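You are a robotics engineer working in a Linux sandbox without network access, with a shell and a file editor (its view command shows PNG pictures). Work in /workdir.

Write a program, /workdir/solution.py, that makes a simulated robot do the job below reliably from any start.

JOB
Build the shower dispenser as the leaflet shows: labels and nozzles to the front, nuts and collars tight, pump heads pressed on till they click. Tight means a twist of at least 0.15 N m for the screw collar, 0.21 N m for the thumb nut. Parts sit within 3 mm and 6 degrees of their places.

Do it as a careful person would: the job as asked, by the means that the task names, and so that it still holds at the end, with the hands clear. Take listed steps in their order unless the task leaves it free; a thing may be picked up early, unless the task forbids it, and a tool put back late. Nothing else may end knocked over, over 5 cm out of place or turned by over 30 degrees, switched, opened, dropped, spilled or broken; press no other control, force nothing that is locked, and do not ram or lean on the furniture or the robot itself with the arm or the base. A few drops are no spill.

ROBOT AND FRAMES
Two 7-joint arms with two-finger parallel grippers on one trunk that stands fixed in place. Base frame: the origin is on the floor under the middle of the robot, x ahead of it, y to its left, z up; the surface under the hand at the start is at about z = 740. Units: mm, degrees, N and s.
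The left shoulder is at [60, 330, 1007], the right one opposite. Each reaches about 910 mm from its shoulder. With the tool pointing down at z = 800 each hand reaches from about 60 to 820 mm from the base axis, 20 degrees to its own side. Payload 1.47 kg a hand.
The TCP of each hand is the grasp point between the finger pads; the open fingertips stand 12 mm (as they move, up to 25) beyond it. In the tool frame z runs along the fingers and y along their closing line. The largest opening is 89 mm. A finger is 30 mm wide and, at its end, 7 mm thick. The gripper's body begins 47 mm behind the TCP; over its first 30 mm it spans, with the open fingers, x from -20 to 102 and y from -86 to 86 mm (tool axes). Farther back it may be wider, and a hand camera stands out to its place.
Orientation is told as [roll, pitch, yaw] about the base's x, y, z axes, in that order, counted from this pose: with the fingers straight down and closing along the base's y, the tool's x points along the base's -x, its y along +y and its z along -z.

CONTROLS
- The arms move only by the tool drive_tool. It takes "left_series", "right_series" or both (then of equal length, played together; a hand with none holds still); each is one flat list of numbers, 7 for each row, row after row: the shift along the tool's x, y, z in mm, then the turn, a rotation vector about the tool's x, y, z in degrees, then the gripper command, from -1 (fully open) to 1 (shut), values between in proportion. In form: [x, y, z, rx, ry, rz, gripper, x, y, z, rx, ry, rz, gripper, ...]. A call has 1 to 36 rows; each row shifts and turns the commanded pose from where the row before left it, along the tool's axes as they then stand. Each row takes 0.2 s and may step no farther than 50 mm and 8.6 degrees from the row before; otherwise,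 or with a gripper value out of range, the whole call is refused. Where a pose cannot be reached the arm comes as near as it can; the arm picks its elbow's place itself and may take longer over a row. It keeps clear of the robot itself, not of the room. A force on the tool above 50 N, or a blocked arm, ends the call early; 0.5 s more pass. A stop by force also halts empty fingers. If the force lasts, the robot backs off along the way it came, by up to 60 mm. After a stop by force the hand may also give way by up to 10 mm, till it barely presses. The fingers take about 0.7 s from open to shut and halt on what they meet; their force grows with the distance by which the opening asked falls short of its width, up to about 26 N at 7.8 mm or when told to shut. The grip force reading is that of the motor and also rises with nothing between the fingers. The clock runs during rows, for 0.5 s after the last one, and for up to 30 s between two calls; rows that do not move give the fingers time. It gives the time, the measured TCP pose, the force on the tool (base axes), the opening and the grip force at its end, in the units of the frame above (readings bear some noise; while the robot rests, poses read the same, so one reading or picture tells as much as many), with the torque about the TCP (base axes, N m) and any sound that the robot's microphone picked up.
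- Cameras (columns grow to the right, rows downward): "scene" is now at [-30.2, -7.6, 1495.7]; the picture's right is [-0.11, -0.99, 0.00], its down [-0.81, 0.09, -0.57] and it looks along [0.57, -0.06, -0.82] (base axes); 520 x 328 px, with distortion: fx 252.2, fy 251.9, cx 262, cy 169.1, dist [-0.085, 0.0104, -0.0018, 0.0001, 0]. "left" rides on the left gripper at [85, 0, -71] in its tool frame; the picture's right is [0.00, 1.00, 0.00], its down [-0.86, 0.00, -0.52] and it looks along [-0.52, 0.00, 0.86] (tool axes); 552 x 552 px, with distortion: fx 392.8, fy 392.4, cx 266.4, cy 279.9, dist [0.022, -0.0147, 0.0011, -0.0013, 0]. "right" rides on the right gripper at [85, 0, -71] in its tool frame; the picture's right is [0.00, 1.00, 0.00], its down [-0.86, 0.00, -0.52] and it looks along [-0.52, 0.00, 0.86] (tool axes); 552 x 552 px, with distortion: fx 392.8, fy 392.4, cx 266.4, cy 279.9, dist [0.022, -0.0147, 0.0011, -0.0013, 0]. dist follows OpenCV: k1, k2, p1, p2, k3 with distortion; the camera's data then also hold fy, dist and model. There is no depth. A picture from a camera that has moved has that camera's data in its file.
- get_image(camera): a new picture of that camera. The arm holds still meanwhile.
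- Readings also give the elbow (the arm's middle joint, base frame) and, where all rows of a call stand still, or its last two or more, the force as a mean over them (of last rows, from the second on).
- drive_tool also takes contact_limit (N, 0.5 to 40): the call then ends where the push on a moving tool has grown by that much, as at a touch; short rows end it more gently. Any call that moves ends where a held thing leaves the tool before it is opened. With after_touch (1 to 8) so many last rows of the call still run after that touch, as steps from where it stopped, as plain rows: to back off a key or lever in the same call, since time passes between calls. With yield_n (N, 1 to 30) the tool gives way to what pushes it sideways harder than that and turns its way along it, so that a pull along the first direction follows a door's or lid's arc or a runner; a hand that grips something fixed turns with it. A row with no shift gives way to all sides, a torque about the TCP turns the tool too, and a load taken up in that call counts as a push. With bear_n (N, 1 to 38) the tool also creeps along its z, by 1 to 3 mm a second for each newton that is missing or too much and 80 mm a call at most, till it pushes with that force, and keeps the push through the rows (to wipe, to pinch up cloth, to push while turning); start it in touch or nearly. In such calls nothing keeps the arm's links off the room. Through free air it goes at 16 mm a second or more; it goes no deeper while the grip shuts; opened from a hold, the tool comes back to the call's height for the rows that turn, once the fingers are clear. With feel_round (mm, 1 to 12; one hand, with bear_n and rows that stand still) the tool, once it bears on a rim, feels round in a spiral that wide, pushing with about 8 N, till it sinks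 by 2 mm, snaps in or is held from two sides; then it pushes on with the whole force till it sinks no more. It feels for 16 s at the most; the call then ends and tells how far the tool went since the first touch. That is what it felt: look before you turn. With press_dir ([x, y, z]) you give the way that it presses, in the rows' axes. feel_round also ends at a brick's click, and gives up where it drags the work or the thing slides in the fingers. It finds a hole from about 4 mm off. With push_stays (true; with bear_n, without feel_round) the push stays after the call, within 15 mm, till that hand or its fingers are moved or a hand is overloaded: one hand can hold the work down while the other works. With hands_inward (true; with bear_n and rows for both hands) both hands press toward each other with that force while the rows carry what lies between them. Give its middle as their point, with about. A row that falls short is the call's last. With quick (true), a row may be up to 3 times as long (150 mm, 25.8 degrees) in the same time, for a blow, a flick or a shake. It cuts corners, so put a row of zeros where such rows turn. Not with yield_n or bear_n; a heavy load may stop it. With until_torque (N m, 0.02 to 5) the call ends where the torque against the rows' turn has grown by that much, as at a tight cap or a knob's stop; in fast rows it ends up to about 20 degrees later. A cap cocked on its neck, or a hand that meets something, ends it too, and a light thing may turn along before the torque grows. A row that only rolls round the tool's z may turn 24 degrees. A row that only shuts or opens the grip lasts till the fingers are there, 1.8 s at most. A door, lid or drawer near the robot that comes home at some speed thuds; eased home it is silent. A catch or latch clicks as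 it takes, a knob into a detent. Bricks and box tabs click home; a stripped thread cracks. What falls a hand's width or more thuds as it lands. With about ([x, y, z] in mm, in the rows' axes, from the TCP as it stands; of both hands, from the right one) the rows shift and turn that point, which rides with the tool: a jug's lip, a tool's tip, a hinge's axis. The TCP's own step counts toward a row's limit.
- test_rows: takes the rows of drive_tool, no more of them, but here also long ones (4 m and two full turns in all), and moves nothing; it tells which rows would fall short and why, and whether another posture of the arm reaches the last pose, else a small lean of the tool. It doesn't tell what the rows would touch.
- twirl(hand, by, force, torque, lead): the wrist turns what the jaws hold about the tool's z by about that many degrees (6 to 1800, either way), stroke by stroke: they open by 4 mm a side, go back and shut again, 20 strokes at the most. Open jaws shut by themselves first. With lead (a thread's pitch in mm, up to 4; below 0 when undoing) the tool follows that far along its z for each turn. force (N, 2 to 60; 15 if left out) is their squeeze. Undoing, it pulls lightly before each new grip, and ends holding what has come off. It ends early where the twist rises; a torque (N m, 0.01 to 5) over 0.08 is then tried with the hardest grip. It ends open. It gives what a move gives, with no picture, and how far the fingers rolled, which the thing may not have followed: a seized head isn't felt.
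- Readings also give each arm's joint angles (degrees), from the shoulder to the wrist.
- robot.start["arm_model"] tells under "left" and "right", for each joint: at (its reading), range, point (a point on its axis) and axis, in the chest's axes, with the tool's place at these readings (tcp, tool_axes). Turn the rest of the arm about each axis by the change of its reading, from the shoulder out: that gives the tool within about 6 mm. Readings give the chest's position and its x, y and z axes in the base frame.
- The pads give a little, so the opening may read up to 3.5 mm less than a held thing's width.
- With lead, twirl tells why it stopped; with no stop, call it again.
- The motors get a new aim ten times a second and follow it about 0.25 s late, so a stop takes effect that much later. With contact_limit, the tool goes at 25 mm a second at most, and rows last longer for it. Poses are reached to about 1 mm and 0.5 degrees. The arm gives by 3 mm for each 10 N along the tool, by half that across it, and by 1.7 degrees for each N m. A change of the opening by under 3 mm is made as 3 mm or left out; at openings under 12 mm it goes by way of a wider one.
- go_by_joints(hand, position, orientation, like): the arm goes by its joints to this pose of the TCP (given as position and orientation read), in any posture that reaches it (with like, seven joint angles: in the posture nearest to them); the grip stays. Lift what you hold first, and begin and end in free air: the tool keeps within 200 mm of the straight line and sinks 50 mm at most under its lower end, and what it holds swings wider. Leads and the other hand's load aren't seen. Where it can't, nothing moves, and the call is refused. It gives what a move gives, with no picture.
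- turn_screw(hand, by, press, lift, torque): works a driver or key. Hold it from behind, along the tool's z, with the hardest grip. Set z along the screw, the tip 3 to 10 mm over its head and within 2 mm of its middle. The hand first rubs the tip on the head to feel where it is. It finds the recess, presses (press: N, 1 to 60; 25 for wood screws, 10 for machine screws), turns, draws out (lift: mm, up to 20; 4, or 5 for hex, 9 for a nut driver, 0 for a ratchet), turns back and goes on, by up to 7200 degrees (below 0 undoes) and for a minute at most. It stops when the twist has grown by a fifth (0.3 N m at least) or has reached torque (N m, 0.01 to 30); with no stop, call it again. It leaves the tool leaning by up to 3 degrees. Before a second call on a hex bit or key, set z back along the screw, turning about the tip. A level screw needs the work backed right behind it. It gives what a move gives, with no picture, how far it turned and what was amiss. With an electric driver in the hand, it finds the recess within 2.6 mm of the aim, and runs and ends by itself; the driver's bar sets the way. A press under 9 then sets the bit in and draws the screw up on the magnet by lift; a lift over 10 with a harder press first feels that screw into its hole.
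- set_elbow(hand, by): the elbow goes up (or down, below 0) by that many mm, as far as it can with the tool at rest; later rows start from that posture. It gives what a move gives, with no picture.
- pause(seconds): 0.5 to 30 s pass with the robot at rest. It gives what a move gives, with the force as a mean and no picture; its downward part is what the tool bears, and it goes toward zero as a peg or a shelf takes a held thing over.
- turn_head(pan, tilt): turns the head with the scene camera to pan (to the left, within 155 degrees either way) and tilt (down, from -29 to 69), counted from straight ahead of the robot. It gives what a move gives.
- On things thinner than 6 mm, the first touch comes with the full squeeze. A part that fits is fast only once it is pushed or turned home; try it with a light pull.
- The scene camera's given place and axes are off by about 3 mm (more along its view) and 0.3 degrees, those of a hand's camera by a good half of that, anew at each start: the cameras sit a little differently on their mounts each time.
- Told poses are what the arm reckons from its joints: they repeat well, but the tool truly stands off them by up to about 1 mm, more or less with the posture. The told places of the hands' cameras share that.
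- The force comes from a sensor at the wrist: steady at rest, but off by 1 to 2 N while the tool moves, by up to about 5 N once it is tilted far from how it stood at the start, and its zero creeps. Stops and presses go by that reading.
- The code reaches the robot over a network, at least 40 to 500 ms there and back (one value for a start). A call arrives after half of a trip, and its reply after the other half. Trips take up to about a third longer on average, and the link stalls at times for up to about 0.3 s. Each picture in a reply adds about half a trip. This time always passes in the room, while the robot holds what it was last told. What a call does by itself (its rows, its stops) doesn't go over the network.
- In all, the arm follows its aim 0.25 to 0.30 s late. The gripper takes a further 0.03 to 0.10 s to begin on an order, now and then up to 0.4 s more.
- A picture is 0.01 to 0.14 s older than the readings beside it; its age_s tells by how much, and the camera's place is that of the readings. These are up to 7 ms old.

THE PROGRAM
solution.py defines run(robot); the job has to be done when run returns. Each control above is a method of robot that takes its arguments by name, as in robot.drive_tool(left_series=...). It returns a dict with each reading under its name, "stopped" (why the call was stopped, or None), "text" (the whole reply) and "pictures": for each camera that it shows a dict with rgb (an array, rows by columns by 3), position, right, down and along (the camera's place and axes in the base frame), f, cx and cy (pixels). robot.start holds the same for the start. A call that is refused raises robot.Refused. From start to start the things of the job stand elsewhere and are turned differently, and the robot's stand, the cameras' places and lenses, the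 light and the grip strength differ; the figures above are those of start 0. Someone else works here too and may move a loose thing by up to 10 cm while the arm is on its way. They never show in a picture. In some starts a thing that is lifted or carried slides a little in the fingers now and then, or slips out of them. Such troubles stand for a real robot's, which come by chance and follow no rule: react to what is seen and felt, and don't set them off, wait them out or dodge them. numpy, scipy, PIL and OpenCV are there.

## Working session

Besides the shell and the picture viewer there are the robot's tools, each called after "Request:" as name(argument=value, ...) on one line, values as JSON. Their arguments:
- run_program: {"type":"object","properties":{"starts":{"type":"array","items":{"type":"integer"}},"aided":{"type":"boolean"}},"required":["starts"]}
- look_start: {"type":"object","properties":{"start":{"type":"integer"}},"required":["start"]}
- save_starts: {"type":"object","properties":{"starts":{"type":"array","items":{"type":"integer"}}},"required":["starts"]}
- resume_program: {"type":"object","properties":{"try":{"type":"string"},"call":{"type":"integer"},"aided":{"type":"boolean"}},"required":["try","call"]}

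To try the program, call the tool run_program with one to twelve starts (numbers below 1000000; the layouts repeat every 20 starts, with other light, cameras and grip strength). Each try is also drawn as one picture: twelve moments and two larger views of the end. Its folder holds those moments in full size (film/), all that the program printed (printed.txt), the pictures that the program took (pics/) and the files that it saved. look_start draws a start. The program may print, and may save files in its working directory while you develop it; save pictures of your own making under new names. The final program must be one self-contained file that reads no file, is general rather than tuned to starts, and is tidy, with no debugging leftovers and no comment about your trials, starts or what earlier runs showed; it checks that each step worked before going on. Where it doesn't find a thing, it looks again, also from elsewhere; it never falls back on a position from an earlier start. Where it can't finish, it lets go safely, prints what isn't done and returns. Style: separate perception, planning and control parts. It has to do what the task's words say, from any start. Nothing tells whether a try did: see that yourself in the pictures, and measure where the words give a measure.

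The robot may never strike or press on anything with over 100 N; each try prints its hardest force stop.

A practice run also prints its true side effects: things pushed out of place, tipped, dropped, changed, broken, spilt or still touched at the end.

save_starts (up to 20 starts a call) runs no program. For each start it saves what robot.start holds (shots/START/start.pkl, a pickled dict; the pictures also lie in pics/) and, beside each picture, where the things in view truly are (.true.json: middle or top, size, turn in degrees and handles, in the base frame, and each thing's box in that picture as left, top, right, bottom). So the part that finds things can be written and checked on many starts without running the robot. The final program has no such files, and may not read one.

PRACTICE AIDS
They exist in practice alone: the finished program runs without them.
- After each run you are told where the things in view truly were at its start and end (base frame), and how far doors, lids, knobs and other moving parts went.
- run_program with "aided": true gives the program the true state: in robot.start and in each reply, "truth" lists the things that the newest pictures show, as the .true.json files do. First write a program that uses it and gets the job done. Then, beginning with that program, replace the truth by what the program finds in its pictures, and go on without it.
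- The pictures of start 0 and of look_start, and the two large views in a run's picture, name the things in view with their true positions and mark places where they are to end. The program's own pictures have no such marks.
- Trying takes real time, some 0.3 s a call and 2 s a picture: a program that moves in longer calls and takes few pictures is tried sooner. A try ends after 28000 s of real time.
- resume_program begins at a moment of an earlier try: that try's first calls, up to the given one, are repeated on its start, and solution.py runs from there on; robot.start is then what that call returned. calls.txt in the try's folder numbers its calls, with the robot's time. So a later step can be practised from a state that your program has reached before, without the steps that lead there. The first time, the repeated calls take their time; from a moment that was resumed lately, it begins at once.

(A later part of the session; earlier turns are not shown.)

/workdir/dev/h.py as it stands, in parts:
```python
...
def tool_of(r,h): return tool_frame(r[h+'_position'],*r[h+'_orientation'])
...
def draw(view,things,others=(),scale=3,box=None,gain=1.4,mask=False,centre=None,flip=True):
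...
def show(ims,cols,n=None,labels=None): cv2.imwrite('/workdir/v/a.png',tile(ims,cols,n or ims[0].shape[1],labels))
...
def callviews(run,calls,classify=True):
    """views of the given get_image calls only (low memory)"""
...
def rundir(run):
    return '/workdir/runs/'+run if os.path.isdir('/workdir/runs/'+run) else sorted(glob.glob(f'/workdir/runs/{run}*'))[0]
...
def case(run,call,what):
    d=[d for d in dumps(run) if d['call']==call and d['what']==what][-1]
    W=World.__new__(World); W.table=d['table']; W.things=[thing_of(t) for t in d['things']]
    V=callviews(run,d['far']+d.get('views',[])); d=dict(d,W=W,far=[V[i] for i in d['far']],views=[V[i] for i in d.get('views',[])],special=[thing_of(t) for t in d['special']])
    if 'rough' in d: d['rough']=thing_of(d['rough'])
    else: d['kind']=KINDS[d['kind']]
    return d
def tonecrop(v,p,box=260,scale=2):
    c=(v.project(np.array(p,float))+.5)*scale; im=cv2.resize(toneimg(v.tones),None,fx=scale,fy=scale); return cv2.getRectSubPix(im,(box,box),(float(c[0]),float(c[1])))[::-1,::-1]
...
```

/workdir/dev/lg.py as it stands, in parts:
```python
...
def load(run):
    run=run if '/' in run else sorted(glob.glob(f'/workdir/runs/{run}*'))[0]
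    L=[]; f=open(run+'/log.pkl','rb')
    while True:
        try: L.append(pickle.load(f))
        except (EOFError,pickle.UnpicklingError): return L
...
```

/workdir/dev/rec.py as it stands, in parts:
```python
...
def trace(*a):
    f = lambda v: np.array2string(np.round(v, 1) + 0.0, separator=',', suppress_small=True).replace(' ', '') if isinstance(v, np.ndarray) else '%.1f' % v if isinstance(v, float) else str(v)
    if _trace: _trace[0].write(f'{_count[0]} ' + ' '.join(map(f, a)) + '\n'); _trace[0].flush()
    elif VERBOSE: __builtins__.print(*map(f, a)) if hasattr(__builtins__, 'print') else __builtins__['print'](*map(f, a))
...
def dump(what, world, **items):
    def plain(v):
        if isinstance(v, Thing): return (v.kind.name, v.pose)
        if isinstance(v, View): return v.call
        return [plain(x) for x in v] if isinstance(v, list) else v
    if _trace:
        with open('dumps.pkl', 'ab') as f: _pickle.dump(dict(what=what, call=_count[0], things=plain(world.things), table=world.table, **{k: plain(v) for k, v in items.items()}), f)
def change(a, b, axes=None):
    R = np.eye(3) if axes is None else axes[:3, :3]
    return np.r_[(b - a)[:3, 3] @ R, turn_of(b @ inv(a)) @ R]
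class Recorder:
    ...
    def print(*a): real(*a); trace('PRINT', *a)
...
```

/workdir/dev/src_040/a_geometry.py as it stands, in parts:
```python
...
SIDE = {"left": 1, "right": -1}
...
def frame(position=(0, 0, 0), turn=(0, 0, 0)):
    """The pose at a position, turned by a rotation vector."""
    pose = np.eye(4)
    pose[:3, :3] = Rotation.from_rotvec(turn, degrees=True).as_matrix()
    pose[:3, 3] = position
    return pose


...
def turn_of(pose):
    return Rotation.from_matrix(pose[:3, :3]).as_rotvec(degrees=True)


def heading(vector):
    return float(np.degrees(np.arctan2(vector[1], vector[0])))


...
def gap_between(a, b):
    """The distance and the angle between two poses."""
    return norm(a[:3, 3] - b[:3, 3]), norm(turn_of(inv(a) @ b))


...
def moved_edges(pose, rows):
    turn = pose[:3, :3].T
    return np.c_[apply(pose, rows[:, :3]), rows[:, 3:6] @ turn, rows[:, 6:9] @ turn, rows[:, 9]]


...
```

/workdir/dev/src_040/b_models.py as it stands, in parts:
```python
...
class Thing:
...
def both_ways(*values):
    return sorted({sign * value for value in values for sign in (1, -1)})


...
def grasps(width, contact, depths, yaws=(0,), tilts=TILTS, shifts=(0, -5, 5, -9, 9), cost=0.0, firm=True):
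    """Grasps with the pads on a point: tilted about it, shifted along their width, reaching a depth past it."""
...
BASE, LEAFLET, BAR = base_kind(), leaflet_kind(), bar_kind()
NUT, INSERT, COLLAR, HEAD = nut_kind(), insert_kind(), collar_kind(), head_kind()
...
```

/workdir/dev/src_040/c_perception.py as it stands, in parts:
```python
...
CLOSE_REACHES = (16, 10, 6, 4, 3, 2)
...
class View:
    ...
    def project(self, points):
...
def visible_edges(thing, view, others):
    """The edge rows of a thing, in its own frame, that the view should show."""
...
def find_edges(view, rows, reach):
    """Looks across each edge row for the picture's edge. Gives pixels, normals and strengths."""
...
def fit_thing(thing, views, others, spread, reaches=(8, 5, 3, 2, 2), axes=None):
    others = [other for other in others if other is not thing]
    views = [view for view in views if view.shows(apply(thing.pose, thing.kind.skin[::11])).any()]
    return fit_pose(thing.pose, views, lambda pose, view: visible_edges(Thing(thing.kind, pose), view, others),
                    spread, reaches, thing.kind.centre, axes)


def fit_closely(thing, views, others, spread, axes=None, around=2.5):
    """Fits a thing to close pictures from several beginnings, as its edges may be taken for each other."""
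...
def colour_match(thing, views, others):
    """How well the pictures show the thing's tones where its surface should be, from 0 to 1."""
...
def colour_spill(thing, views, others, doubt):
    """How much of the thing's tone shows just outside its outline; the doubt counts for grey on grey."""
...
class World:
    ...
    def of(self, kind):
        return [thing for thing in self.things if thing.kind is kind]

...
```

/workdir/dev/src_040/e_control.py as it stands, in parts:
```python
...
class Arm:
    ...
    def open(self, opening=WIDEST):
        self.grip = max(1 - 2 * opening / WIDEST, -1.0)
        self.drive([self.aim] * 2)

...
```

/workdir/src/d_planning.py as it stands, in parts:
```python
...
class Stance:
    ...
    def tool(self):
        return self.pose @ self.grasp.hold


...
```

```bash
cd /workdir; cat > dev/hy.py <<'E'
exec(open('/workdir/dev/h.py').read())
import re
cases=[]
for s in sys.argv[2:]:
    run='040_start'+s; L=[l.split() for l in open(rundir(run)+'/trace.txt')]
    f=open(rundir(run)+'/log.pkl','rb'); R=[]
    while True:
        try: n,kw,r=pickle.load(f)
        except EOFError: break
        R.append((n,kw.get('camera'),{h:tool_of(r,h) for h in SIDE} if isinstance(r,dict) and 'left_position' in r else None))
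    cur=None; eps=[]; finals=[]; tags=0
    for l in L:
        if l[1] in('PLAN','RELAY'):
            cur=None
            if l[2]=='head': cur=dict(colour=l[5],hand=l[7],held=[],snap=None,conf=None,grip=None); eps.append(cur)
            done=False
        elif l[1]=='confirm':
            if cur and cur['conf'] is None: cur['conf']=int(l[0])
            elif not cur and not done: done=True
            else: finals.append(max(i for i in range(int(l[0])+1) if R[i][0]=='get_image'))
        elif cur and l[1]=='gripped': cur['grip']=int(l[0])
        elif cur and l[1]=='held': cur['held'].append(int(l[0]))
        elif cur and l[1]=='touch' and l[-1]=='snap': cur['snap']=R[int(l[0])][2][cur['hand']]
    eps=[e for e in eps if e['snap'] is not None and e['conf']]
    P={e['colour']:e['snap'][:3,3] for e in eps}
    if len(P)<2: continue
    ks=list(P); yaw=heading(P[ks[0]]-P[ks[-1]])-90
    V=callviews(run,[c for e in eps for c in [e['grip'],*e['held'],e['conf']]]+finals,False)
    for e in eps:
        seat=frame((*e['snap'][:2,3],894),(0,0,yaw))
        g=min(HEAD.grasps[:60],key=lambda g:sum(gap_between(seat@g.hold,e['snap'])))
        for c in [e['grip'],*e['held']]: cases.append((s,c,'grip' if c==e['grip'] else 'held',V[c].tool@inv(g.hold),V[c]))
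        cases.append((s,e['conf'],'conf',seat,V[e['conf']]))
    for c in finals:
        v=V[c]; p=min(P.values(),key=lambda p:norm(v.project(p)-(270,280)) if False else abs(v.project(p)[0]-266))
        cases.append((s,c,'final',frame((*p[:2],894),(0,0,yaw)),v))
out=[]
for s,c,what,pose,v in cases:
    level=frame(turn=(0,0,heading(v.tool[:3,1])-90))
    spread,axes,around={'grip':((1,.2,1,0,0,2),level,2.5),'held':((5,.3,5,0,0,3),level,5)}.get(what,((1,1,3,0,0,3),None,2.5))
    th=Thing(HEAD,pose); turn=np.eye(3) if axes is None else axes[:3,:3]
    fits=[fit_thing(th,[v],[],spread,CLOSE_REACHES,axes)]
    for shift in [np.zeros(3),*np.diag(np.minimum(spread[:3],around)),*-np.diag(np.minimum(spread[:3],around))]:
        if not 0<norm(shift)<=1: fits.append(fit_thing(Thing(HEAD,frame(turn@shift)@pose),[v],[],spread,(6,4,3,2,2),axes))
    n=len(fits); best=max(fits,key=lambda f:f.support).pose
    for y in both_ways(4,8,12,16,20,25): fits.append(fit_thing(Thing(HEAD,best@frame(turn=(0,0,y))),[v],[],spread,(5,3,2,2),axes))
    rows=[]
    for f in fits:
        E=visible_edges(Thing(HEAD,f.pose),v,[]); M=moved_edges(f.pose,E); px,ac,st=find_edges(v,M,2); miss=((v.project(M[:,:3])-px)*ac).sum(1)
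        rows.append(dict(yaw=turn_of(inv(pose)@f.pose)[2],support=f.support,count=f.count,miss=miss,st=st,noz=E[:,0]<-11.5))
    out.append((s,c,what,n,rows))
pickle.dump(out,open(sys.argv[1],'wb'))
E
export OMP_NUM_THREADS=1; time (python3 dev/hy.py /tmp/hy1.pkl 55 56 57 58 59 60 & python3 dev/hy.py /tmp/hy2.pkl 61 62 63 64 65 66; wait)
cat > dev/hy2.py <<'E'
import pickle,numpy as np
C=pickle.load(open('/tmp/hy1.pkl','rb'))+pickle.load(open('/tmp/hy2.pkl','rb'))
def soft(r,sig=0.7,cap=6): return (np.minimum(r['st']/cap,1)*np.exp(-.5*(r['miss']/sig)**2)).sum()
S={'support':lambda r:r['support'],'n':lambda r:r['support']*r['count'],'soft':soft,'soft12':lambda r:soft(r,0.7,12),'soft25':lambda r:soft(r,0.8,25),
 'n-.3y':lambda r:r['support']*r['count']-.3*abs(r['yaw']),'n-.6y':lambda r:r['support']*r['count']-.6*abs(r['yaw']),'n-1y':lambda r:r['support']*r['count']-abs(r['yaw']),'soft12-.3y':lambda r:soft(r,.7,12)-.3*abs(r['yaw'])}
print(len(C))
for k,f in S.items():
    Y=[(c[0],c[1],c[2],round(max(c[4],key=f)['yaw'],1)) for c in C]
    print(k,'rms',np.median([abs(y[3]) for y in Y]).round(2),[(y[0],y[1],y[2],float(y[3])) for y in Y if abs(y[3])>3.2])
E
python3 dev/hy2.py
```

```text
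177
support rms 0.6 [('55', 941, 'conf', 3.9), ('55', 1107, 'conf', 4.3), ('57', 1060, 'grip', 14.5), ('57', 1068, 'held', 5.5), ('57', 1071, 'held', 5.1), ('57', 1128, 'conf', -3.3), ('58', 1159, 'grip', 15.4), ('58', 1165, 'held', 15.5), ('58', 1171, 'held', 15.3), ('58', 1181, 'conf', 17.9), ('58', 1454, 'final', 5.6), ('59', 788, 'grip', -5.5), ('59', 978, 'final', -3.6), ('60', 786, 'held', -25.5), ('61', 890, 'held', -3.4), ('61', 1077, 'final', 5.3), ('62', 991, 'grip', 24.9), ('62', 998, 'held', -14.0), ('62', 1002, 'held', 24.8), ('62', 1012, 'conf', 7.3), ('62', 2484, 'final', 5.9), ('64', 635, 'grip', 13.2), ('64', 953, 'final', -3.8), ('65', 991, 'final', -4.0), ('65', 999, 'final', -20.9)]
n rms 0.6 [('55', 941, 'conf', 3.9), ('55', 1107, 'conf', 4.3), ('57', 1060, 'grip', 14.5), ('57', 1068, 'held', 5.5), ('57', 1071, 'held', 5.1), ('57', 1128, 'conf', -3.3), ('58', 1159, 'grip', 15.4), ('58', 1165, 'held', 15.5), ('58', 1171, 'held', 15.3), ('58', 1181, 'conf', 17.9), ('58', 1454, 'final', 5.6), ('59', 788, 'grip', -5.5), ('59', 978, 'final', -3.6), ('61', 890, 'held', -3.4), ('61', 1077, 'final', 5.3), ('62', 991, 'grip', -13.0), ('62', 998, 'held', -14.0), ('62', 1002, 'held', -8.3), ('62', 1012, 'conf', -20.3), ('64', 635, 'grip', 13.2), ('64', 953, 'final', -3.8), ('65', 991, 'final', -4.0), ('65', 999, 'final', -20.9)]
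soft rms 0.6 [('55', 941, 'conf', 3.9), ('55', 1107, 'conf', 4.3), ('57', 1060, 'grip', 14.5), ('57', 1068, 'held', 5.5), ('57', 1071, 'held', 5.1), ('58', 1159, 'grip', 15.4), ('58', 1165, 'held', 15.5), ('58', 1171, 'held', 15.3), ('58', 1181, 'conf', 17.9), ('58', 1454, 'final', 5.6), ('59', 788, 'grip', 3.3), ('59', 978, 'final', -3.6), ('61', 890, 'held', -3.4), ('61', 1077, 'final', -5.0), ('62', 991, 'grip', -15.0), ('62', 998, 'held', -13.7), ('62', 1002, 'held', -13.8), ('62', 1012, 'conf', -20.3), ('64', 635, 'grip', 13.2), ('64', 953, 'final', -4.2), ('65', 991, 'final', -4.5), ('65', 999, 'final', 3.7)]
soft12 rms 0.6 [('55', 941, 'conf', 3.9), ('55', 1107, 'conf', 4.3), ('57', 1060, 'grip', 14.5), ('57', 1068, 'held', 5.5), ('57', 1071, 'held', 5.1), ('57', 1322, 'final', 21.0), ('58', 1159, 'grip', 15.4), ('58', 1165, 'held', 15.5), ('58', 1171, 'held', 15.3), ('58', 1181, 'conf', 17.9), ('59', 788, 'grip', 3.3), ('59', 978, 'final', -3.6), ('61', 890, 'held', -3.3), ('61', 1077, 'final', -4.7), ('62', 991, 'grip', -15.0), ('62', 998, 'held', -13.7), ('62', 1002, 'held', -13.8), ('62', 1012, 'conf', -20.3), ('62', 2484, 'final', -3.6), ('64', 635, 'grip', 13.2), ('64', 953, 'final', -23.1), ('65', 991, 'final', -4.5), ('65', 999, 'final', 3.7)]
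soft25 rms 0.6 [('55', 941, 'conf', 3.9), ('55', 1107, 'conf', 4.3), ('55', 1402, 'final', 9.9), ('57', 1060, 'grip', 14.5), ('57', 1068, 'held', 5.5), ('57', 1071, 'held', 5.1), ('57', 1322, 'final', -4.0), ('58', 1159, 'grip', 15.4), ('58', 1165, 'held', 15.5), ('58', 1171, 'held', 14.2), ('58', 1181, 'conf', 17.9), ('59', 788, 'grip', 7.7), ('59', 978, 'final', -3.6), ('61', 890, 'held', -3.3), ('61', 1077, 'final', -4.7), ('62', 991, 'grip', -8.3), ('62', 998, 'held', -14.0), ('62', 1002, 'held', -13.8), ('62', 1012, 'conf', -20.3), ('62', 2484, 'final', -3.6), ('63', 962, 'final', -4.2), ('64', 635, 'grip', 13.2), ('64', 945, 'final', -3.3), ('64', 953, 'final', -23.1), ('64', 961, 'final', -21.4), ('65', 991, 'final', -4.5), ('65', 999, 'final', 3.7)]
n-.3y rms 0.6 [('55', 941, 'conf', 3.9), ('55', 1107, 'conf', 4.3), ('57', 1060, 'grip', 14.5), ('57', 1068, 'held', 5.5), ('57', 1071, 'held', 5.1), ('57', 1128, 'conf', -3.3), ('58', 1159, 'grip', 15.4), ('58', 1165, 'held', 15.5), ('58', 1171, 'held', 15.3), ('58', 1181, 'conf', 17.9), ('58', 1454, 'final', 5.6), ('59', 788, 'grip', -5.5), ('59', 978, 'final', -3.6), ('61', 890, 'held', -3.4), ('61', 1077, 'final', 5.3), ('62', 991, 'grip', -13.0), ('62', 998, 'held', -14.0), ('62', 1002, 'held', -8.3), ('62', 1012, 'conf', -3.9), ('64', 635, 'grip', 13.2), ('64', 953, 'final', -3.8), ('65', 991, 'final', -4.0), ('65', 999, 'final', 3.7)]
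n-.6y rms 0.6 [('55', 941, 'conf', 3.9), ('55', 1107, 'conf', 4.3), ('57', 1060, 'grip', 14.5), ('57', 1068, 'held', 5.5), ('57', 1071, 'held', 5.1), ('57', 1128, 'conf', -3.3), ('58', 1159, 'grip', 15.4), ('58', 1165, 'held', 15.5), ('58', 1181, 'conf', 17.9), ('59', 788, 'grip', -5.5), ('59', 978, 'final', -3.6), ('61', 890, 'held', -3.4), ('62', 991, 'grip', -4.1), ('62', 998, 'held', -14.0), ('62', 1002, 'held', -8.3), ('64', 635, 'grip', 13.2), ('64', 953, 'final', -3.8), ('65', 991, 'final', -4.0), ('65', 999, 'final', 3.7)]
n-1y rms 0.6 [('55', 1107, 'conf', 4.3), ('57', 1060, 'grip', 14.5), ('57', 1071, 'held', 5.1), ('58', 1159, 'grip', 15.4), ('58', 1165, 'held', -3.6), ('59', 788, 'grip', 3.3), ('59', 978, 'final', -3.6), ('61', 890, 'held', -3.4), ('62', 991, 'grip', -4.1), ('62', 998, 'held', -14.0), ('64', 635, 'grip', 13.2), ('64', 953, 'final', -3.8), ('65', 991, 'final', -4.0), ('65', 999, 'final', 3.7)]
soft12-.3y rms 0.6 [('55', 941, 'conf', 3.9), ('55', 1107, 'conf', 4.3), ('57', 1060, 'grip', 14.5), ('57', 1068, 'held', 5.5), ('57', 1071, 'held', 5.1), ('58', 1159, 'grip', 15.4), ('58', 1165, 'held', 15.5), ('58', 1171, 'held', 15.3), ('58', 1181, 'conf', 17.9), ('59', 788, 'grip', 3.3), ('59', 978, 'final', -3.6), ('61', 890, 'held', -3.3), ('62', 998, 'held', -13.7), ('62', 1002, 'held', -13.8), ('62', 2484, 'final', -3.6), ('64', 635, 'grip', 13.2), ('64', 953, 'final', -3.8), ('65', 991, 'final', -4.5), ('65', 999, 'final', 3.7)]
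real	0m20.750s
user	0m39.013s
sys	0m1.568s
```

```bash
cd /workdir; sed -n '244,440p' runs/040_start62/trace.txt | grep -v " on \|built\|short" | cut -c1-170
```

```text
1012 confirm 0.78 110 [0.,-0.8,0.9,0.,0.,-17.]
1012 PRINT Trouble: the head of the green bottle sits askew.
1071 survey 23 []
1072 PLAN head of the green bottle right 0.1 [561.4,-47.,903.2] 0.0 tilt 0.0
1077 sight 0.71 0.71 153 [0.1,0.3,-0.3,0.,0.,-0.2]
1083 sight 0.72 0.72 153 [0.3,-0.1,-0.5,0.,0.,-0.3]
1090 sight 0.58 0.30 149 [0.4,-0.1,-0.7,0.,0.,0.1]
1090 PRINT Trouble: the pump head is no longer where it was.
1149 seek pump head 61.9 [559.5,-48.2,903.2] 0.0
1173 identify pump head [(23, 0, 903), (23, 0, 903), (23, 0, 903), (22, 89, 865)] [(35, 6, 903), (35, 6, 903), (35, 6, 903)]
1173 seek pump head 16.9 [558.9,-155.3,860.7] 0.0
1197 identify pump head [(15, 89, 770), (15, 89, 865), (13, 0, 860), (12, 89, 770)] [(16, 89, 772), (15, 94, 862), (15, 92, 781)]
1197 seek pump head 13.2 [576.9,46.5,873.8] 90.0
1221 identify pump head [(19, 89, 859), (18, 0, 860), (17, 89, 873), (17, 89, 859)] [(35, 65, 856), (31, 133, 855), (25, 17, 859)]
1221 survey 22 ['pump head']
1291 seek pump head 13.5 [578.8,-138.7,860.7] 0.0
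1315 identify pump head [(15, 0, 860), (11, 179, 860), (10, 89, 859), (10, 89, 859)] [(19, 57, 856), (17, 17, 860), (15, 22, 863)]
1315 seek pump head 12.6 [597.2,83.4,771.2] 0.0
1339 identify pump head [(21, 89, 748), (16, 180, 749), (13, 180, 749), (13, 0, 749)] [(24, 173, 749), (21, 68, 750), (19, 151, 750)]
1339 seek pump head 9.5 [469.9,-58.6,770.1] 90.0
1363 identify pump head [(18, 180, 749), (10, 179, 749), (7, 0, 771), (7, 89, 748)] [(17, 178, 749), (14, 155, 750), (12, 159, 751)]
1363 survey 22 ['pump head']
1364 RELAY pump head right 17.4 [478.4,-69.9,748.1] 90.0 [398.8,-180.3,747.7] 27.5
1369 sight 0.82 0.83 145 [-0.4,-0.2,0.2,0.,0.,-0.9]
1375 sight 0.84 0.85 147 [-0.1,0.,0.4,0.,0.,-0.1]
1382 sight 0.86 0.90 150 [-0.1,0.,0.2,0.,0.,-0.3]
1387 width 43.7 [0.,0.1,-0.8,0.3,-0.2,-0.4]
1389 gripped 0.90 [-0.1,-0.2,0.4] [0.2,-0.2,0.,0.,0.,-0.4]
1390 route [[475, -70, 808], [396, -98, 808], [408, -172, 808], [408, -172, 790]]
1396 held 0.88 0.89 117 [-0.1,-0.1,-0.1,0.,0.,0.4] [-0.1,-0.1,0.] [0.1,-0.3,-0.4]
1430 identify pump head [(60, 0, 749), (33, 0, 749), (28, 180, 749), (22, 180, 749)] [(60, 0, 749), (60, 0, 749), (34, 0, 749)]
1431 PLAN head of the green bottle right 1.0 [409.9,-172.7,749.2] 0.0 tilt 0.0
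1436 sight 0.72 0.71 153 [-0.5,0.1,-0.6,0.,0.,-0.2]
1442 sight 0.72 0.76 153 [-0.2,-0.3,-0.2,0.,0.,0.3]
1449 sight 0.71 0.74 149 [0.3,0.,0.4,0.,0.,0.1]
1450 width 21.8 [0.,0.3,-0.4,-0.2,0.3,0.1]
1452 gripped 0.80 [1.1,0.1,0.4] [-0.9,0.,0.,0.,0.,0.1]
1453 route [[398, -174, 792], [404, -85, 792], [423, -81, 792], [442, -77, 812], [460, -73, 822], [479, -69, 852], [498, -65, 922], [516, -62, 932], [535, -58, 952], [554
1462 held 0.80 0.79 102 [-0.3,0.,0.3,0.,0.,-0.5] [0.,0.,0.1] [0.,0.1,0.4]
1465 held 0.85 0.85 103 [0.,0.,0.,0.,0.,0.2] [0.,0.,0.1] [-0.1,-0.1,-0.2]
1470 touch h=18.4 [-0.7,0.2] [-2.7,1.4,0.2] 
1471 touch h=18.3 [-0.6,0.1] [-2.4,1.2,0.3] 
1472 felt None
1472 touch h=18.2 [-1.1,1.2] [-3.2,-0.1,8.6] 
1475 held 0.83 0.81 102 [0.4,0.1,-0.1,0.,0.,0.3] [0.,0.1,0.3] [0.1,0.5,-0.2]
1479 touch h=18.2 [-1.7,0.9] [-2.2,1.4,0.3] 
1480 touch h=17.9 [-0.4,1.3] [-1.8,1.2,0.5] 
1481 felt None
1481 touch h=17.8 [-0.3,1.8] [-2.8,0.3,7.6] 
1484 held 0.64 0.78 101 [0.8,0.1,0.7,0.,0.,-0.1] [0.1,0.,1.5] [0.1,3.3,0.2]
1489 touch h=17.5 [4.4,0.1] [-2.5,0.8,0.7] 
1490 touch h=17.0 [6.3,0.4] [-1.8,1.6,1.4] 
1491 felt None
1491 touch h=16.7 [4.3,0.6] [0.9,-1.8,8.5] 
1495 held 0.81 0.84 97 [0.7,0.1,1.9,0.,0.,-0.4] [0.1,0.1,2.5] [0.1,0.7,0.4]
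1500 touch h=17.8 [0.5,0.1] [-2.9,0.9,0.1] 
1501 touch h=17.5 [1.8,0.9] [-2.6,0.8,0.2] 
1502 felt None
1502 touch h=17.8 [-0.5,-0.1] [0.1,1.5,7.3] 
1505 held 0.66 0.81 102 [3.1,-0.1,-0.8,0.,0.,0.] [0.2,-0.1,1.8] [0.,3.6,0.]
1510 touch h=18.4 [-4.8,0.] [-2.4,1.1,-0.1] 
1511 touch h=18.4 [-4.1,0.] [-2.5,1.2,0.4] 
1512 felt None
1512 touch h=18.3 [-3.1,1.] [-3.9,0.1,8.1] 
1515 held 0.88 0.85 92 [-0.9,-0.1,1.2,0.,0.,-0.7] [0.,-0.1,0.6] [0.1,0.5,0.5]
1520 touch h=18.8 [5.8,0.5] [-2.8,0.9,0.9] 
1521 touch h=18.9 [6.1,0.9] [-2.7,1.8,0.6] 
1522 felt None
1522 touch h=18.8 [4.9,1.9] [-2.2,-0.2,8.8] 
1522 PRINT Trouble: the head of the green bottle does not go in.
1590 seek pump head 14.8 [403.9,-172.7,771.2] 0.0
1614 identify pump head [(64, 0, 749), (35, 0, 749), (34, 180, 749), (24, 89, 748)] [(66, 1, 749), (66, 1, 749), (64, 0, 749)]
1614 seek pump head 14.3 [408.1,-752.8,762.3] 90.0
1640 identify pump head [(3, 89, 762)] [(4, 98, 763)]
1640 seek pump head 12.3 [563.,-18.7,873.8] 90.0
1664 identify pump head [(15, 89, 853), (13, 89, 859), (12, 89, 851), (11, 0, 853)] [(21, 61, 862), (19, 142, 859), (19, 119, 860)]
1664 survey 22 ['pump head']
1734 seek pump head 7.2 [522.7,94.2,771.2] 180.0
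1758 identify pump head [(23, 89, 748), (21, 89, 859), (19, 180, 749), (16, 89, 873)] [(26, 90, 748), (25, 91, 748), (24, 96, 854)]
1758 seek pump head 5.2 [811.8,-752.5,762.3] 90.0
1758 survey 22 ['pump head']
1759 PLAN head of the green bottle left 1.0 [409.2,-173.2,749.3] 0.2 tilt 0.0
1764 sight 0.86 0.86 153 [-2.7,-0.5,0.1,0.,0.,-1.2]
1770 sight 0.85 0.82 153 [-0.1,0.1,-0.1,0.,0.,0.2]
1774 sight 0.86 0.86 151 [0.,0.,-0.1,0.,0.,0.]
1775 width 21.8 [0.5,0.2,0.,-0.2,0.,0.]
1777 gripped 0.84 [0.2,0.,0.2] [-0.1,0.,0.,0.,0.,0.2]
1778 route [[395, -175, 792], [399, -142, 792], [399, -136, 802], [405, -83, 802], [423, -79, 802], [460, -72, 822], [497, -65, 902], [516, -61, 922], [534, -57, 952], [5
1784 held 0.77 0.79 105 [-0.2,0.,0.3,0.,0.,-0.3] [0.,0.,0.] [0.,0.1,0.3]
1787 held 0.83 0.83 105 [0.2,0.,-0.1,0.,0.,-0.2] [0.,0.,0.1] [0.,0.3,0.2]
1789 touch h=18.4 [-0.6,-0.2] [-0.8,0.1,1.3] 
1790 touch h=18.4 [0.7,0.2] [-0.5,0.4,1.5] 
1791 felt None
1791 touch h=18.5 [1.8,0.8] [-3.,0.,9.] 
1794 held 0.77 0.80 101 [-1.,-0.1,1.4,0.,0.,-0.1] [-0.1,-0.1,0.4] [0.,0.7,0.]
1799 touch h=18.8 [-1.3,-0.1] [-1.1,0.4,1.3] 
1800 touch h=18.5 [-0.2,-0.1] [-0.6,0.7,1.2] 
1801 felt None
1801 touch h=18.7 [-1.2,0.1] [-1.1,-0.8,8.4] 
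1804 held 0.84 0.81 102 [0.7,0.,-0.6,0.,0.,0.2] [0.1,0.,0.1] [-0.1,0.5,-0.2]
1809 touch h=18.1 [3.6,-0.1] [-0.6,0.7,1.7] 
1810 touch h=17.8 [5.,-0.3] [-0.9,0.2,1.8] 
1811 felt None
1811 touch h=17.6 [3.5,-0.3] [1.6,-0.6,7.6] 
1815 held 0.78 0.87 103 [0.9,0.1,0.8,0.,0.,0.5] [0.1,0.1,1.6] [0.,1.5,-0.5]
1820 touch h=15.6 [0.4,0.1] [-1.3,0.9,2.5] 
1821 touch h=15.8 [1.5,0.2] [-1.3,0.6,2.] 
1822 felt None
1822 touch h=15.8 [3.,0.9] [-2.6,0.2,9.4] 
1827 held 0.75 0.86 96 [-2.2,0.1,4.8,0.,0.,0.5] [-0.1,0.1,2.7] [0.1,-1.5,-0.1]
1832 touch h=18.2 [-4.5,0.3] [-1.3,0.8,1.7] 
1833 touch h=18.1 [-3.7,0.2] [-1.1,1.,1.5] 
1834 felt None
1834 touch h=17.8 [-3.3,0.6] [-2.4,-0.1,9.5] 
1837 held 0.76 0.85 95 [-3.7,0.1,3.4,0.,0.,0.7] [-0.3,0.1,-0.3] [0.1,-4.,-0.1]
1840 touch h=17.6 [5.5,0.4] [-1.8,0.4,2.4] 
1841 touch h=17.8 [6.1,0.9] [-1.9,-0.4,2.1] 
1842 felt None
1842 touch h=17.3 [5.6,-0.4] [0.6,1.9,8.6] 
1842 PRINT Trouble: the head of the green bottle does not go in.
1905 seek pump head 47.8 [392.9,-203.7,748.1] 90.0
1929 identify pump head [(55, 89, 748), (55, 89, 748), (32, 89, 762), (32, 89, 762)] [(31, 90, 762), (22, 90, 752), (22, 90, 752)]
1929 seek pump head 81.4 [560.4,-49.1,903.2] 0.0
1953 identify pump head [(37, 0, 903), (36, 0, 903), (36, 0, 903), (26, 89, 863)] [(38, 0, 903), (38, 0, 903), (38, 0, 903)]
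1953 survey 23 []
1954 PLAN head of the green bottle left 0.0 [560.6,-48.4,903.2] 0.0 tilt 0.0
1959 sight 0.75 0.75 155 [0.1,-0.6,0.5,0.,0.,-26.6]
1962 sight 0.75 0.73 155 [0.,0.,0.1,0.,0.,-26.1]
1969 sight 0.82 0.87 150 [0.1,0.,0.1,0.,0.,-8.3]
1974 width 21.8 [-0.2,0.,-0.1,0.1,-0.1,-2.6]
1976 gripped 0.73 [-0.1,0.2,0.3] [0.,0.,0.,0.,0.,-9.8]
1981 touch h=0.2 [0.4,0.1] [0.1,1.1,1.5] 
1982 touch h=0.0 [0.5,-0.1] [0.8,3.3,17.9] 
1986 confirm 0.83 121 [0.,0.1,0.8,0.,0.,9.1]
1986 PRINT Trouble: the head of the green bottle sits askew.
2045 survey 23 []
2046 PLAN head of the green bottle left 1.4 [560.9,-51.9,903.2] 0.0 tilt 0.0
2051 sight 0.78 0.77 154 [-0.2,-0.2,0.2,0.,0.,-3.2]
2057 sight 0.78 0.73 153 [-0.1,0.,0.5,0.,0.,0.]
2064 sight 0.77 0.71 151 [-0.4,0.,0.7,0.,0.,-0.2]
2068 width 21.8 [-0.4,0.3,-0.4,0.3,0.,0.]
2070 gripped 0.81 [-0.7,0.,0.4] [-0.4,0.1,0.,0.,0.,0.5]
2075 touch h=-0.0 [0.2,0.] [0.1,0.1,1.6] 
2076 touch h=-0.1 [1.1,-0.5] [-2.5,3.2,16.2] 
2080 confirm 0.82 131 [-0.4,0.1,0.6,0.,0.,-0.6]
2084 RELAY pump head right 18.2 [394.7,-203.5,748.1] 90.0 [383.8,-179.7,747.7] 27.5
2089 sight 0.80 0.80 145 [0.1,0.,-0.3,0.,0.,-1.2]
2095 sight 0.80 0.80 147 [0.,-0.1,0.1,0.,0.,0.]
2102 sight 0.76 0.71 150 [-0.2,0.,-0.2,0.,0.,0.]
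2103 width 43.7 [0.4,-0.4,-0.6,0.1,0.,-0.2]
2105 gripped 0.77 [0.,-0.2,0.1] [-0.1,0.2,0.,0.,0.,0.4]
2108 route [[397, -205, 788], [396, -200, 788], [393, -189, 788], [393, -188, 790], [393, -188, 790]]
2113 held 0.86 0.86 118 [0.,0.,0.,0.,0.,-0.4] [0.,0.,-0.1] [0.,-0.2,0.2]
2145 identify pump head [(61, 0, 749), (33, 0, 749), (28, 180, 749), (22, 180, 749)] [(59, 0, 749), (59, 0, 749), (33, 0, 749)]
2146 PLAN head of the blue bottle right 1.0 [395.1,-187.,749.2] 0.0 tilt 0.0
2151 sight 0.77 0.75 153 [-0.4,0.,-0.2,0.,0.,-0.1]
2157 sight 0.77 0.75 153 [-0.1,0.,-0.2,0.,0.,0.1]
2164 sight 0.77 0.79 150 [0.2,-0.1,0.4,0.,0.,0.1]
2167 width 21.8 [0.4,0.3,0.2,0.,0.1,0.]
2169 gripped 0.82 [0.6,-0.1,0.6] [-0.1,0.,0.,0.,0.,-0.2]
2170 route [[383, -185, 792], [401, -136, 792], [420, -134, 792], [439, -132, 812], [458, -130, 822], [477, -128, 852], [496, -126, 902], [514, -124, 932], [533, -122, 95
2175 held 0.90 0.90 101 [-0.1,0.,0.2,0.,0.,0.1] [0.,0.,0.1] [0.,-0.1,-0.1]
```

```bash
cd /workdir; sed -n '/^class World/,$p' src/c_perception.py
```

```text
class World:
    """The things on the table, as the pictures have shown them."""

    AREA = ((120, 1000), (-780, 780))
    ENOUGH = 0.2                    # the merit from which a thing counts as seen
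    SURE = 0.3                      # the same in close pictures
    PLAIN = 0.6                     # the merit of a thing in plain view
    LEVEL = (6, 6, 0, 0, 0, 8)      # the spread of a guess at a thing that rests on something level
    ANYHOW = (5, 5, 5, 8, 8, 8)     # and at one that may lean on something

    def __init__(self, views):
        self.things = []
        level = Slice(views, [], 0, self.AREA)
        bare = cv2.morphologyEx(np.uint8(level.tone("table")[0] > 0.75), cv2.MORPH_OPEN, np.ones((15, 15)))
        _, labels, stats, _ = cv2.connectedComponentsWithStats(bare)
        corners = level.points[labels == 1 + stats[1:, cv2.CC_STAT_AREA].argmax()]
        self.table = ConvexHull(corners[:, :2]).equations

    def of(self, kind):
        return [thing for thing in self.things if thing.kind is kind]

    def besides(self, *things):
        return [other for other in self.things if other not in things]

    def forget(self, thing):
        self.things = self.besides(thing)

    def inside_table(self, points):
        """How far the points are within the table's edges."""
        return -(points[..., :2] @ self.table[:, :2].T + self.table[:, 2]).max(-1)

    def is_free(self, places):
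        """Which places are on the table or on top of something, and taken by no known thing."""
        flat = places.reshape(-1, 3)
        free, borne = self.inside_table(flat) > 0, flat[:, 2] < TABLE + 1
        for thing in (thing for thing in self.things if thing.kind is not BAR_REST):
            near = np.flatnonzero(norm((flat - thing.centre)[:, :2], axis=1) < thing.kind.radius + 6)
            for solid, height in itertools.product(thing.kind.solids, (-4, 4, 13)):
                away = solid.distance(apply(inv(thing.pose), flat[near] + (0, 0, height)))
                borne[near] |= (away < 0) & (height < 0)
                free[near] &= (away > 3) | (height < 0)
        return (free & borne).reshape(places.shape[:-1])

    def has_room_for(self, thing, places=()):
        """Whether a thing is at a place made for it, or keeps out of the known things that it cannot stand in."""
        if place_of(thing, self.of(thing.kind)):
            return False
        if place_of(thing, places) and thing.lean < 15:
            return True
        may_stand_in = thing.lean < (55 if thing.kind.label else 15)
        hollow = (BAR_REST, BASE, HOLDERS.get(thing.kind, [None])[0]) if may_stand_in else (BAR_REST,)
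        return all((depths(thing, other, thing.kind.flesh) < 0).sum() <= 3
                   for other in self.things if other.kind not in hollow)

    def is_near(self, thing, distance):
        return any(depths(thing, other, thing.kind.skin).min() < distance for other in self.things)

    def resting(self, kind, rests, count, views, area=AREA, floor=0.0):
        """Guesses, by tone alone, at things that lie in the open."""
        guesses, backdrops = [], self.of(LEAFLET) if kind.tone in ("pale", "chrome") else []
        for rest in rests:
            levels = [Slice(views, self.things, floor + height, area, backdrops) for height in rest.heights]
            guesses += [Thing(kind, pose) for pose in likely_poses(kind, rest, levels, count, self.is_free)]
        return guesses

    def in_holder(self, kind):
        """Guesses at further things of a kind that stand in their stand or rack."""
        holder_kind, height = HOLDERS.get(kind, (None, 0))
        guesses = [Thing(kind, holder.pose @ frame((0, y, height)), True)
                   for holder in self.of(holder_kind) for y in HOLDER_PLACES]
        return [guess for guess in guesses if not place_of(guess, self.things)]

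    def lying_anyhow(self, kind, views, around=None):
        """Guesses at a thing in any of its rests, on the table or on a flat top, anywhere or around a point."""
        floors = [(0.0, self.AREA)]
        for other in self.things if kind.grasps else []:
            if other.kind in (BASE, BAR, STAND, RACK) and other.lean < 3:
                top = apply(other.pose, other.kind.solids[0].corners)[:, 2].max()
                floors.append((top - TABLE, other.centre[:2, None] + np.array([-1, 1]) * (other.kind.radius + 40)))
        if around is not None:
            floors = [(floor, around[:2, None] + np.array([-1, 1]) * (kind.radius + 25)) for floor, area in floors
                      if all(low < value < high for value, (low, high) in zip(around, area))]
        return [guess for floor, area in floors
                for guess in self.resting(kind, kind.rests, 3 if around is None else 1, views, area, floor)]

    def search(self, kind, count, views):
        """Adds the things of a kind that stand as they were laid out, till so many are known."""
        if kind in HOLDERS:
            found = sorted(((colour_match(guess, views, self.things) - 0.1, guess) for guess in self.in_holder(kind)),
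                           key=lambda entry: -entry[0])
        else:
            found = ranked(self.resting(kind, kind.rests[:1], 3 * count + 1, views), views, self.things, self.LEVEL)
        for merit, thing in found:
            thing.merit = merit; DEBUG.append(thing)  #DEV
            if merit > self.ENOUGH and len(self.of(kind)) < count and self.has_room_for(thing):
                self.things.append(thing)

    def take_stock(self, views, scene):
        """Finds the things as they were laid out."""
        self.things = []
        for kind, count in STOCK.items():
            self.search(kind, count, views + [scene] * (kind is LEAFLET))
        for bar in self.of(BAR):
            self.things.append(Thing(BAR_REST, raised(bar.pose, TABLE - bar.pose[2, 3])))

    def still_shows(self, thing, views):
        """Whether the pictures show a thing where it was."""
        if colour_match(thing, views, self.besides(thing)) < 0.3:
            return False
        merit, fitted = judged(thing, views, self.things, (2, 2, 0, 0, 0, 2), (4, 3, 2))
        trace("still", thing.kind.name, merit * 100) if merit < 0.3 else None  #DEV
        return merit > self.ENOUGH / 2 and gap_between(thing.pose, fitted.pose)[0] < 5

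    def find_again(self, joined, views):
        """Looks for things that have been moved as one body, by the first of them."""
        first, others = joined[0], self.besides(*joined)
        self.things = others
        guesses = self.resting(first.kind, first.kind.rests, 3, views) + [first]
        self.things = joined + others
        move = ranked(guesses, views, others, self.LEVEL)[0][1].pose @ inv(first.pose)
        for thing in joined:
            thing.pose = move @ thing.pose

    def likeliest_askew(self, level, places, views):
        """Guesses, with their merits, at a thing that leans on another or lies on it, from the best level ones."""
        best = [thing for _, thing in level[:3]]
        tipped = [guess for thing in best[:2] + places[-1:] for guess in propped_up(thing) if self.is_near(guess, 6)]
        askew = ranked(best + tipped, views, self.things, self.ANYHOW, CLOSE_REACHES)
        merit, thing = askew[0]
        for _ in range(4):
            guesses = jostled(thing) if merit < self.PLAIN else []
            better = ranked(guesses, views, self.things, self.ANYHOW, CLOSE_REACHES)
            if not better or better[0][0] < merit + 0.01:
                break
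            merit, thing = better[0]
        is_chance = thing.kind.tone in GREYS and merit < 0.8 * self.PLAIN    # a grey thing fits many grey edges
        return askew if is_chance else [(merit, thing), *askew]

    def identify(self, rough, places, views, far_views):
        """Tells from close pictures how a thing lies, and adds it. Tells whether it is there at all."""
        kind, guesses = rough.kind, [rough, *places]
        dump("identify", self, rough=rough, special=places, views=views, far=far_views)  #DEV
        for guess in self.lying_anyhow(kind, views + far_views, rough.centre):
            guesses += [guess, *turned_round(guess)]
        level = ranked(guesses, views, self.things, (6, 6, 2, 0, 0, 8), CLOSE_REACHES)
        askew = self.likeliest_askew(level, places, views)
        found = level + [(merit - (0.07 if self.is_near(thing, 3) else 0.15), thing) for merit, thing in askew]
        trace("identify", kind.name, [(int(m * 100), int(t.lean), int(t.centre[2])) for m, t in level[:4]], [(int(m * 100), int(t.lean), int(t.centre[2])) for m, t in askew[:3]])  #DEV
        found = [(merit, thing) for merit, thing in found if not place_of(thing, self.of(kind))
                 and (merit > self.PLAIN or self.has_room_for(thing, places))]
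        merit, thing = max(found, key=lambda entry: entry[0], default=(0, None))
        if merit > self.SURE:
            self.things.append(place_of(thing, self.in_holder(kind)) or thing)
        return merit > self.SURE
```

```bash
cd /workdir; OMP_NUM_THREADS=1 python3 - <<'E'
exec(open('dev/h.py').read())
d=case('040_start62',1173,'identify'); W=d['W']
h=Thing(HEAD,frame((560.6,-48.4,894),(0,0,0)))
V=callviews('040_start62',[1077,1083,1090])
views=list(V.values())+d['views']
base=W.of(BASE)[0]; print(heading(base.pose[:3,0]))
ims=[];tones=[]
for v in views:
    th=Thing(HEAD,d['special'][-1].pose@frame(turn=(0,0,-17)))
    f=fit_closely(th,[v],W.things,(1,1,1,0,0,3)); t=Thing(HEAD,f.pose)
    print(v.call,round(f.support,2),f.count,change(th.pose,f.pose),round(colour_match(t,[v],W.things),2),round(colour_spill(t,[v],W.things,1-f.support),2))
    ims.append(draw(v,[t],W.things,2,260)); tones.append(tonecrop(v,t.centre))
show(ims+tones,6)
E
```

```text
-0.15243176082634236
1077 0.71 154 [-0.18  0.04 -0.31  0.    0.    8.76] 0.78 0.21
1083 0.71 153 [-0.16 -0.05 -0.33  0.    0.   -0.8 ] 0.74 0.23
1090 0.44 149 [-0.3   0.71 -1.31  0.    0.   19.74] 0.73 0.37
1154 0.62 158 [-1.29  1.45 -0.7   0.    0.   19.33] 0.81 0.3
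1162 0.55 156 [ -1.73   2.04  -0.19   0.     0.   -18.29] 0.7 0.35
1170 0.54 153 [ -0.86   0.51   0.83   0.     0.   -25.91] 0.76 0.38
```

View /workdir/v/a.png

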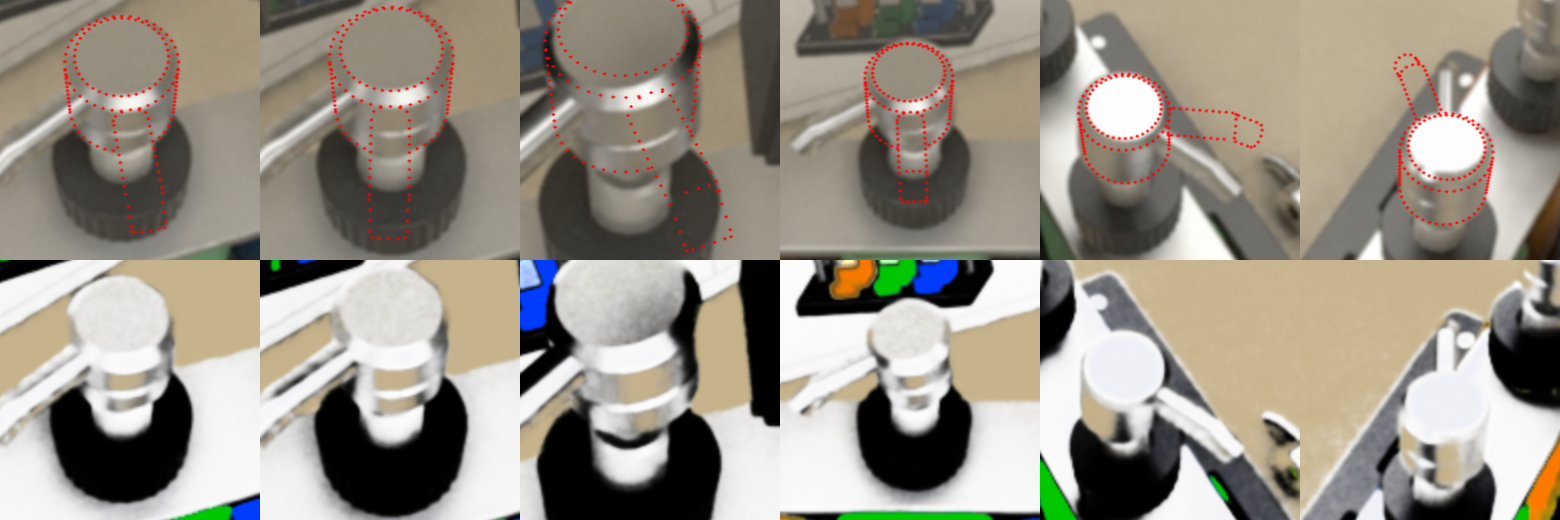

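```bash
cd /workdir; python3 - <<'E'
s=open('dev/hy.py').read()
s=s.replace("for y in both_ways(4,8,12,16,20,25):","for y in [*both_ways(4,8,12,16,20,25),*(range(32,330,7) if what in('conf','final') else [])]:")
open('dev/hy.py','w').write(s)
s=open('dev/hy2.py').read()
s=s[:s.index("S={")]+"""S={f'soft{cap} {k}/{top}':(lambda r,cap=cap,k=k,top=top:soft(r,.7,cap)-k*min(abs(r['yaw']),top)) for cap in (6,12) for k,top in((.3,25),(.4,20),(.5,20))}
"""+s[s.index("print(len(C))"):]
open('dev/hy2.py','w').write(s)
E
export OMP_NUM_THREADS=1; time (python3 dev/hy.py /tmp/hy1.pkl 55 56 57 58 59 60 & python3 dev/hy.py /tmp/hy2.pkl 61 62 63 64 65 66; wait); python3 dev/hy2.py
python3 - <<'E'
import pickle,numpy as np
C=pickle.load(open('/tmp/hy1.pkl','rb'))+pickle.load(open('/tmp/hy2.pkl','rb'))
def soft(r,sig=0.7,cap=12): return (np.minimum(r['st']/cap,1)*np.exp(-.5*(r['miss']/sig)**2)).sum()
for w in ('conf','final'):
  print(w,sorted(round(max(soft(r) for r in c[4] if abs(r['yaw'])<5)-max(soft(r) for r in c[4] if abs(r['yaw'])>12)) for c in C if c[2]==w))
E
```

```text
177
soft6 0.3/25 rms 0.6 [('55', 941, 'conf', 3.9), ('55', 1107, 'conf', 4.3), ('57', 1060, 'grip', 14.5), ('57', 1068, 'held', 5.5), ('57', 1071, 'held', 5.1), ('58', 1159, 'grip', 15.4), ('58', 1165, 'held', 15.5), ('58', 1171, 'held', 15.3), ('58', 1181, 'conf', 17.9), ('59', 788, 'grip', 3.3), ('59', 978, 'final', -3.6), ('61', 890, 'held', -3.4), ('61', 1077, 'final', -5.0), ('62', 998, 'held', -13.7), ('62', 1002, 'held', -13.8), ('62', 1012, 'conf', -65.3), ('64', 635, 'grip', 13.2), ('64', 953, 'final', -4.2), ('65', 991, 'final', -4.5), ('65', 999, 'final', 3.7)]
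soft6 0.4/20 rms 0.6 [('55', 941, 'conf', 3.9), ('55', 1107, 'conf', 4.3), ('57', 1060, 'grip', 14.5), ('57', 1068, 'held', 5.5), ('57', 1071, 'held', 5.1), ('58', 1159, 'grip', 15.4), ('58', 1165, 'held', 15.5), ('58', 1171, 'held', 14.2), ('58', 1181, 'conf', 17.9), ('59', 788, 'grip', 3.3), ('59', 978, 'final', -3.6), ('61', 890, 'held', -3.4), ('61', 1077, 'final', -5.0), ('62', 998, 'held', -13.7), ('62', 1002, 'held', -13.8), ('62', 1012, 'conf', -65.3), ('64', 635, 'grip', 13.2), ('64', 953, 'final', -4.2), ('65', 991, 'final', -4.5), ('65', 999, 'final', 3.7)]
soft6 0.5/20 rms 0.5 [('55', 941, 'conf', 3.9), ('55', 1107, 'conf', 4.3), ('57', 1060, 'grip', 14.5), ('57', 1068, 'held', 5.5), ('57', 1071, 'held', 5.1), ('58', 1159, 'grip', 15.4), ('58', 1165, 'held', 15.5), ('58', 1181, 'conf', 17.9), ('59', 788, 'grip', 3.3), ('59', 978, 'final', -3.6), ('61', 890, 'held', -3.4), ('61', 1077, 'final', -5.0), ('62', 998, 'held', -13.7), ('62', 1012, 'conf', -65.3), ('64', 635, 'grip', 13.2), ('64', 953, 'final', -4.2), ('65', 991, 'final', -4.5), ('65', 999, 'final', 3.7)]
soft12 0.3/25 rms 0.6 [('55', 941, 'conf', 3.9), ('55', 1107, 'conf', 4.3), ('57', 1060, 'grip', 14.5), ('57', 1068, 'held', 5.5), ('57', 1071, 'held', 5.1), ('58', 1159, 'grip', 15.4), ('58', 1165, 'held', 15.5), ('58', 1171, 'held', 15.3), ('58', 1181, 'conf', 17.9), ('59', 788, 'grip', 3.3), ('59', 978, 'final', -3.6), ('61', 890, 'held', -3.3), ('62', 998, 'held', -13.7), ('62', 1002, 'held', -13.8), ('62', 1012, 'conf', -65.3), ('62', 2484, 'final', -3.6), ('64', 635, 'grip', 13.2), ('64', 953, 'final', -3.8), ('65', 991, 'final', -114.9), ('65', 999, 'final', 3.7)]
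soft12 0.4/20 rms 0.6 [('55', 941, 'conf', 3.9), ('55', 1107, 'conf', 4.3), ('57', 1060, 'grip', 14.5), ('57', 1068, 'held', 5.5), ('57', 1071, 'held', 5.1), ('58', 1159, 'grip', 15.4), ('58', 1165, 'held', 15.5), ('58', 1171, 'held', 15.3), ('58', 1181, 'conf', 17.9), ('59', 788, 'grip', 3.3), ('59', 978, 'final', -3.6), ('61', 890, 'held', -3.3), ('62', 998, 'held', -13.7), ('62', 1002, 'held', -13.8), ('62', 1012, 'conf', -65.3), ('62', 2484, 'final', -3.6), ('64', 635, 'grip', 13.2), ('64', 953, 'final', -3.8), ('65', 991, 'final', -114.9), ('65', 999, 'final', 3.7)]
soft12 0.5/20 rms 0.5 [('55', 941, 'conf', 3.9), ('55', 1107, 'conf', 4.3), ('57', 1060, 'grip', 14.5), ('57', 1068, 'held', 5.5), ('57', 1071, 'held', 5.1), ('58', 1159, 'grip', 15.4), ('58', 1165, 'held', 15.5), ('58', 1171, 'held', 15.3), ('58', 1181, 'conf', 17.9), ('59', 788, 'grip', 3.3), ('59', 978, 'final', -3.6), ('61', 890, 'held', -3.3), ('62', 998, 'held', -13.7), ('62', 1012, 'conf', -65.3), ('62', 2484, 'final', -3.6), ('64', 635, 'grip', 13.2), ('64', 953, 'final', -3.8), ('65', 991, 'final', -4.5), ('65', 999, 'final', 3.7)]
conf [-15, -14, -1, 2, 5, 6, 7, 7, 7, 8, 8, 8, 8, 8, 9, 10, 10, 10, 10, 10, 10, 11, 11, 11, 12, 12, 12, 12, 12, 12, 12, 13, 14, 14, 14, 16]
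final [-7, -5, -4, -4, -3, -3, -2, -2, -2, -2, -2, -1, -1, -1, -1, 0, 0, 0, 1, 1, 1, 1, 2, 3, 3, 4, 4, 5, 5, 6, 6, 8, 10]
real	0m37.851s
user	1m11.927s
sys	0m1.550s
```

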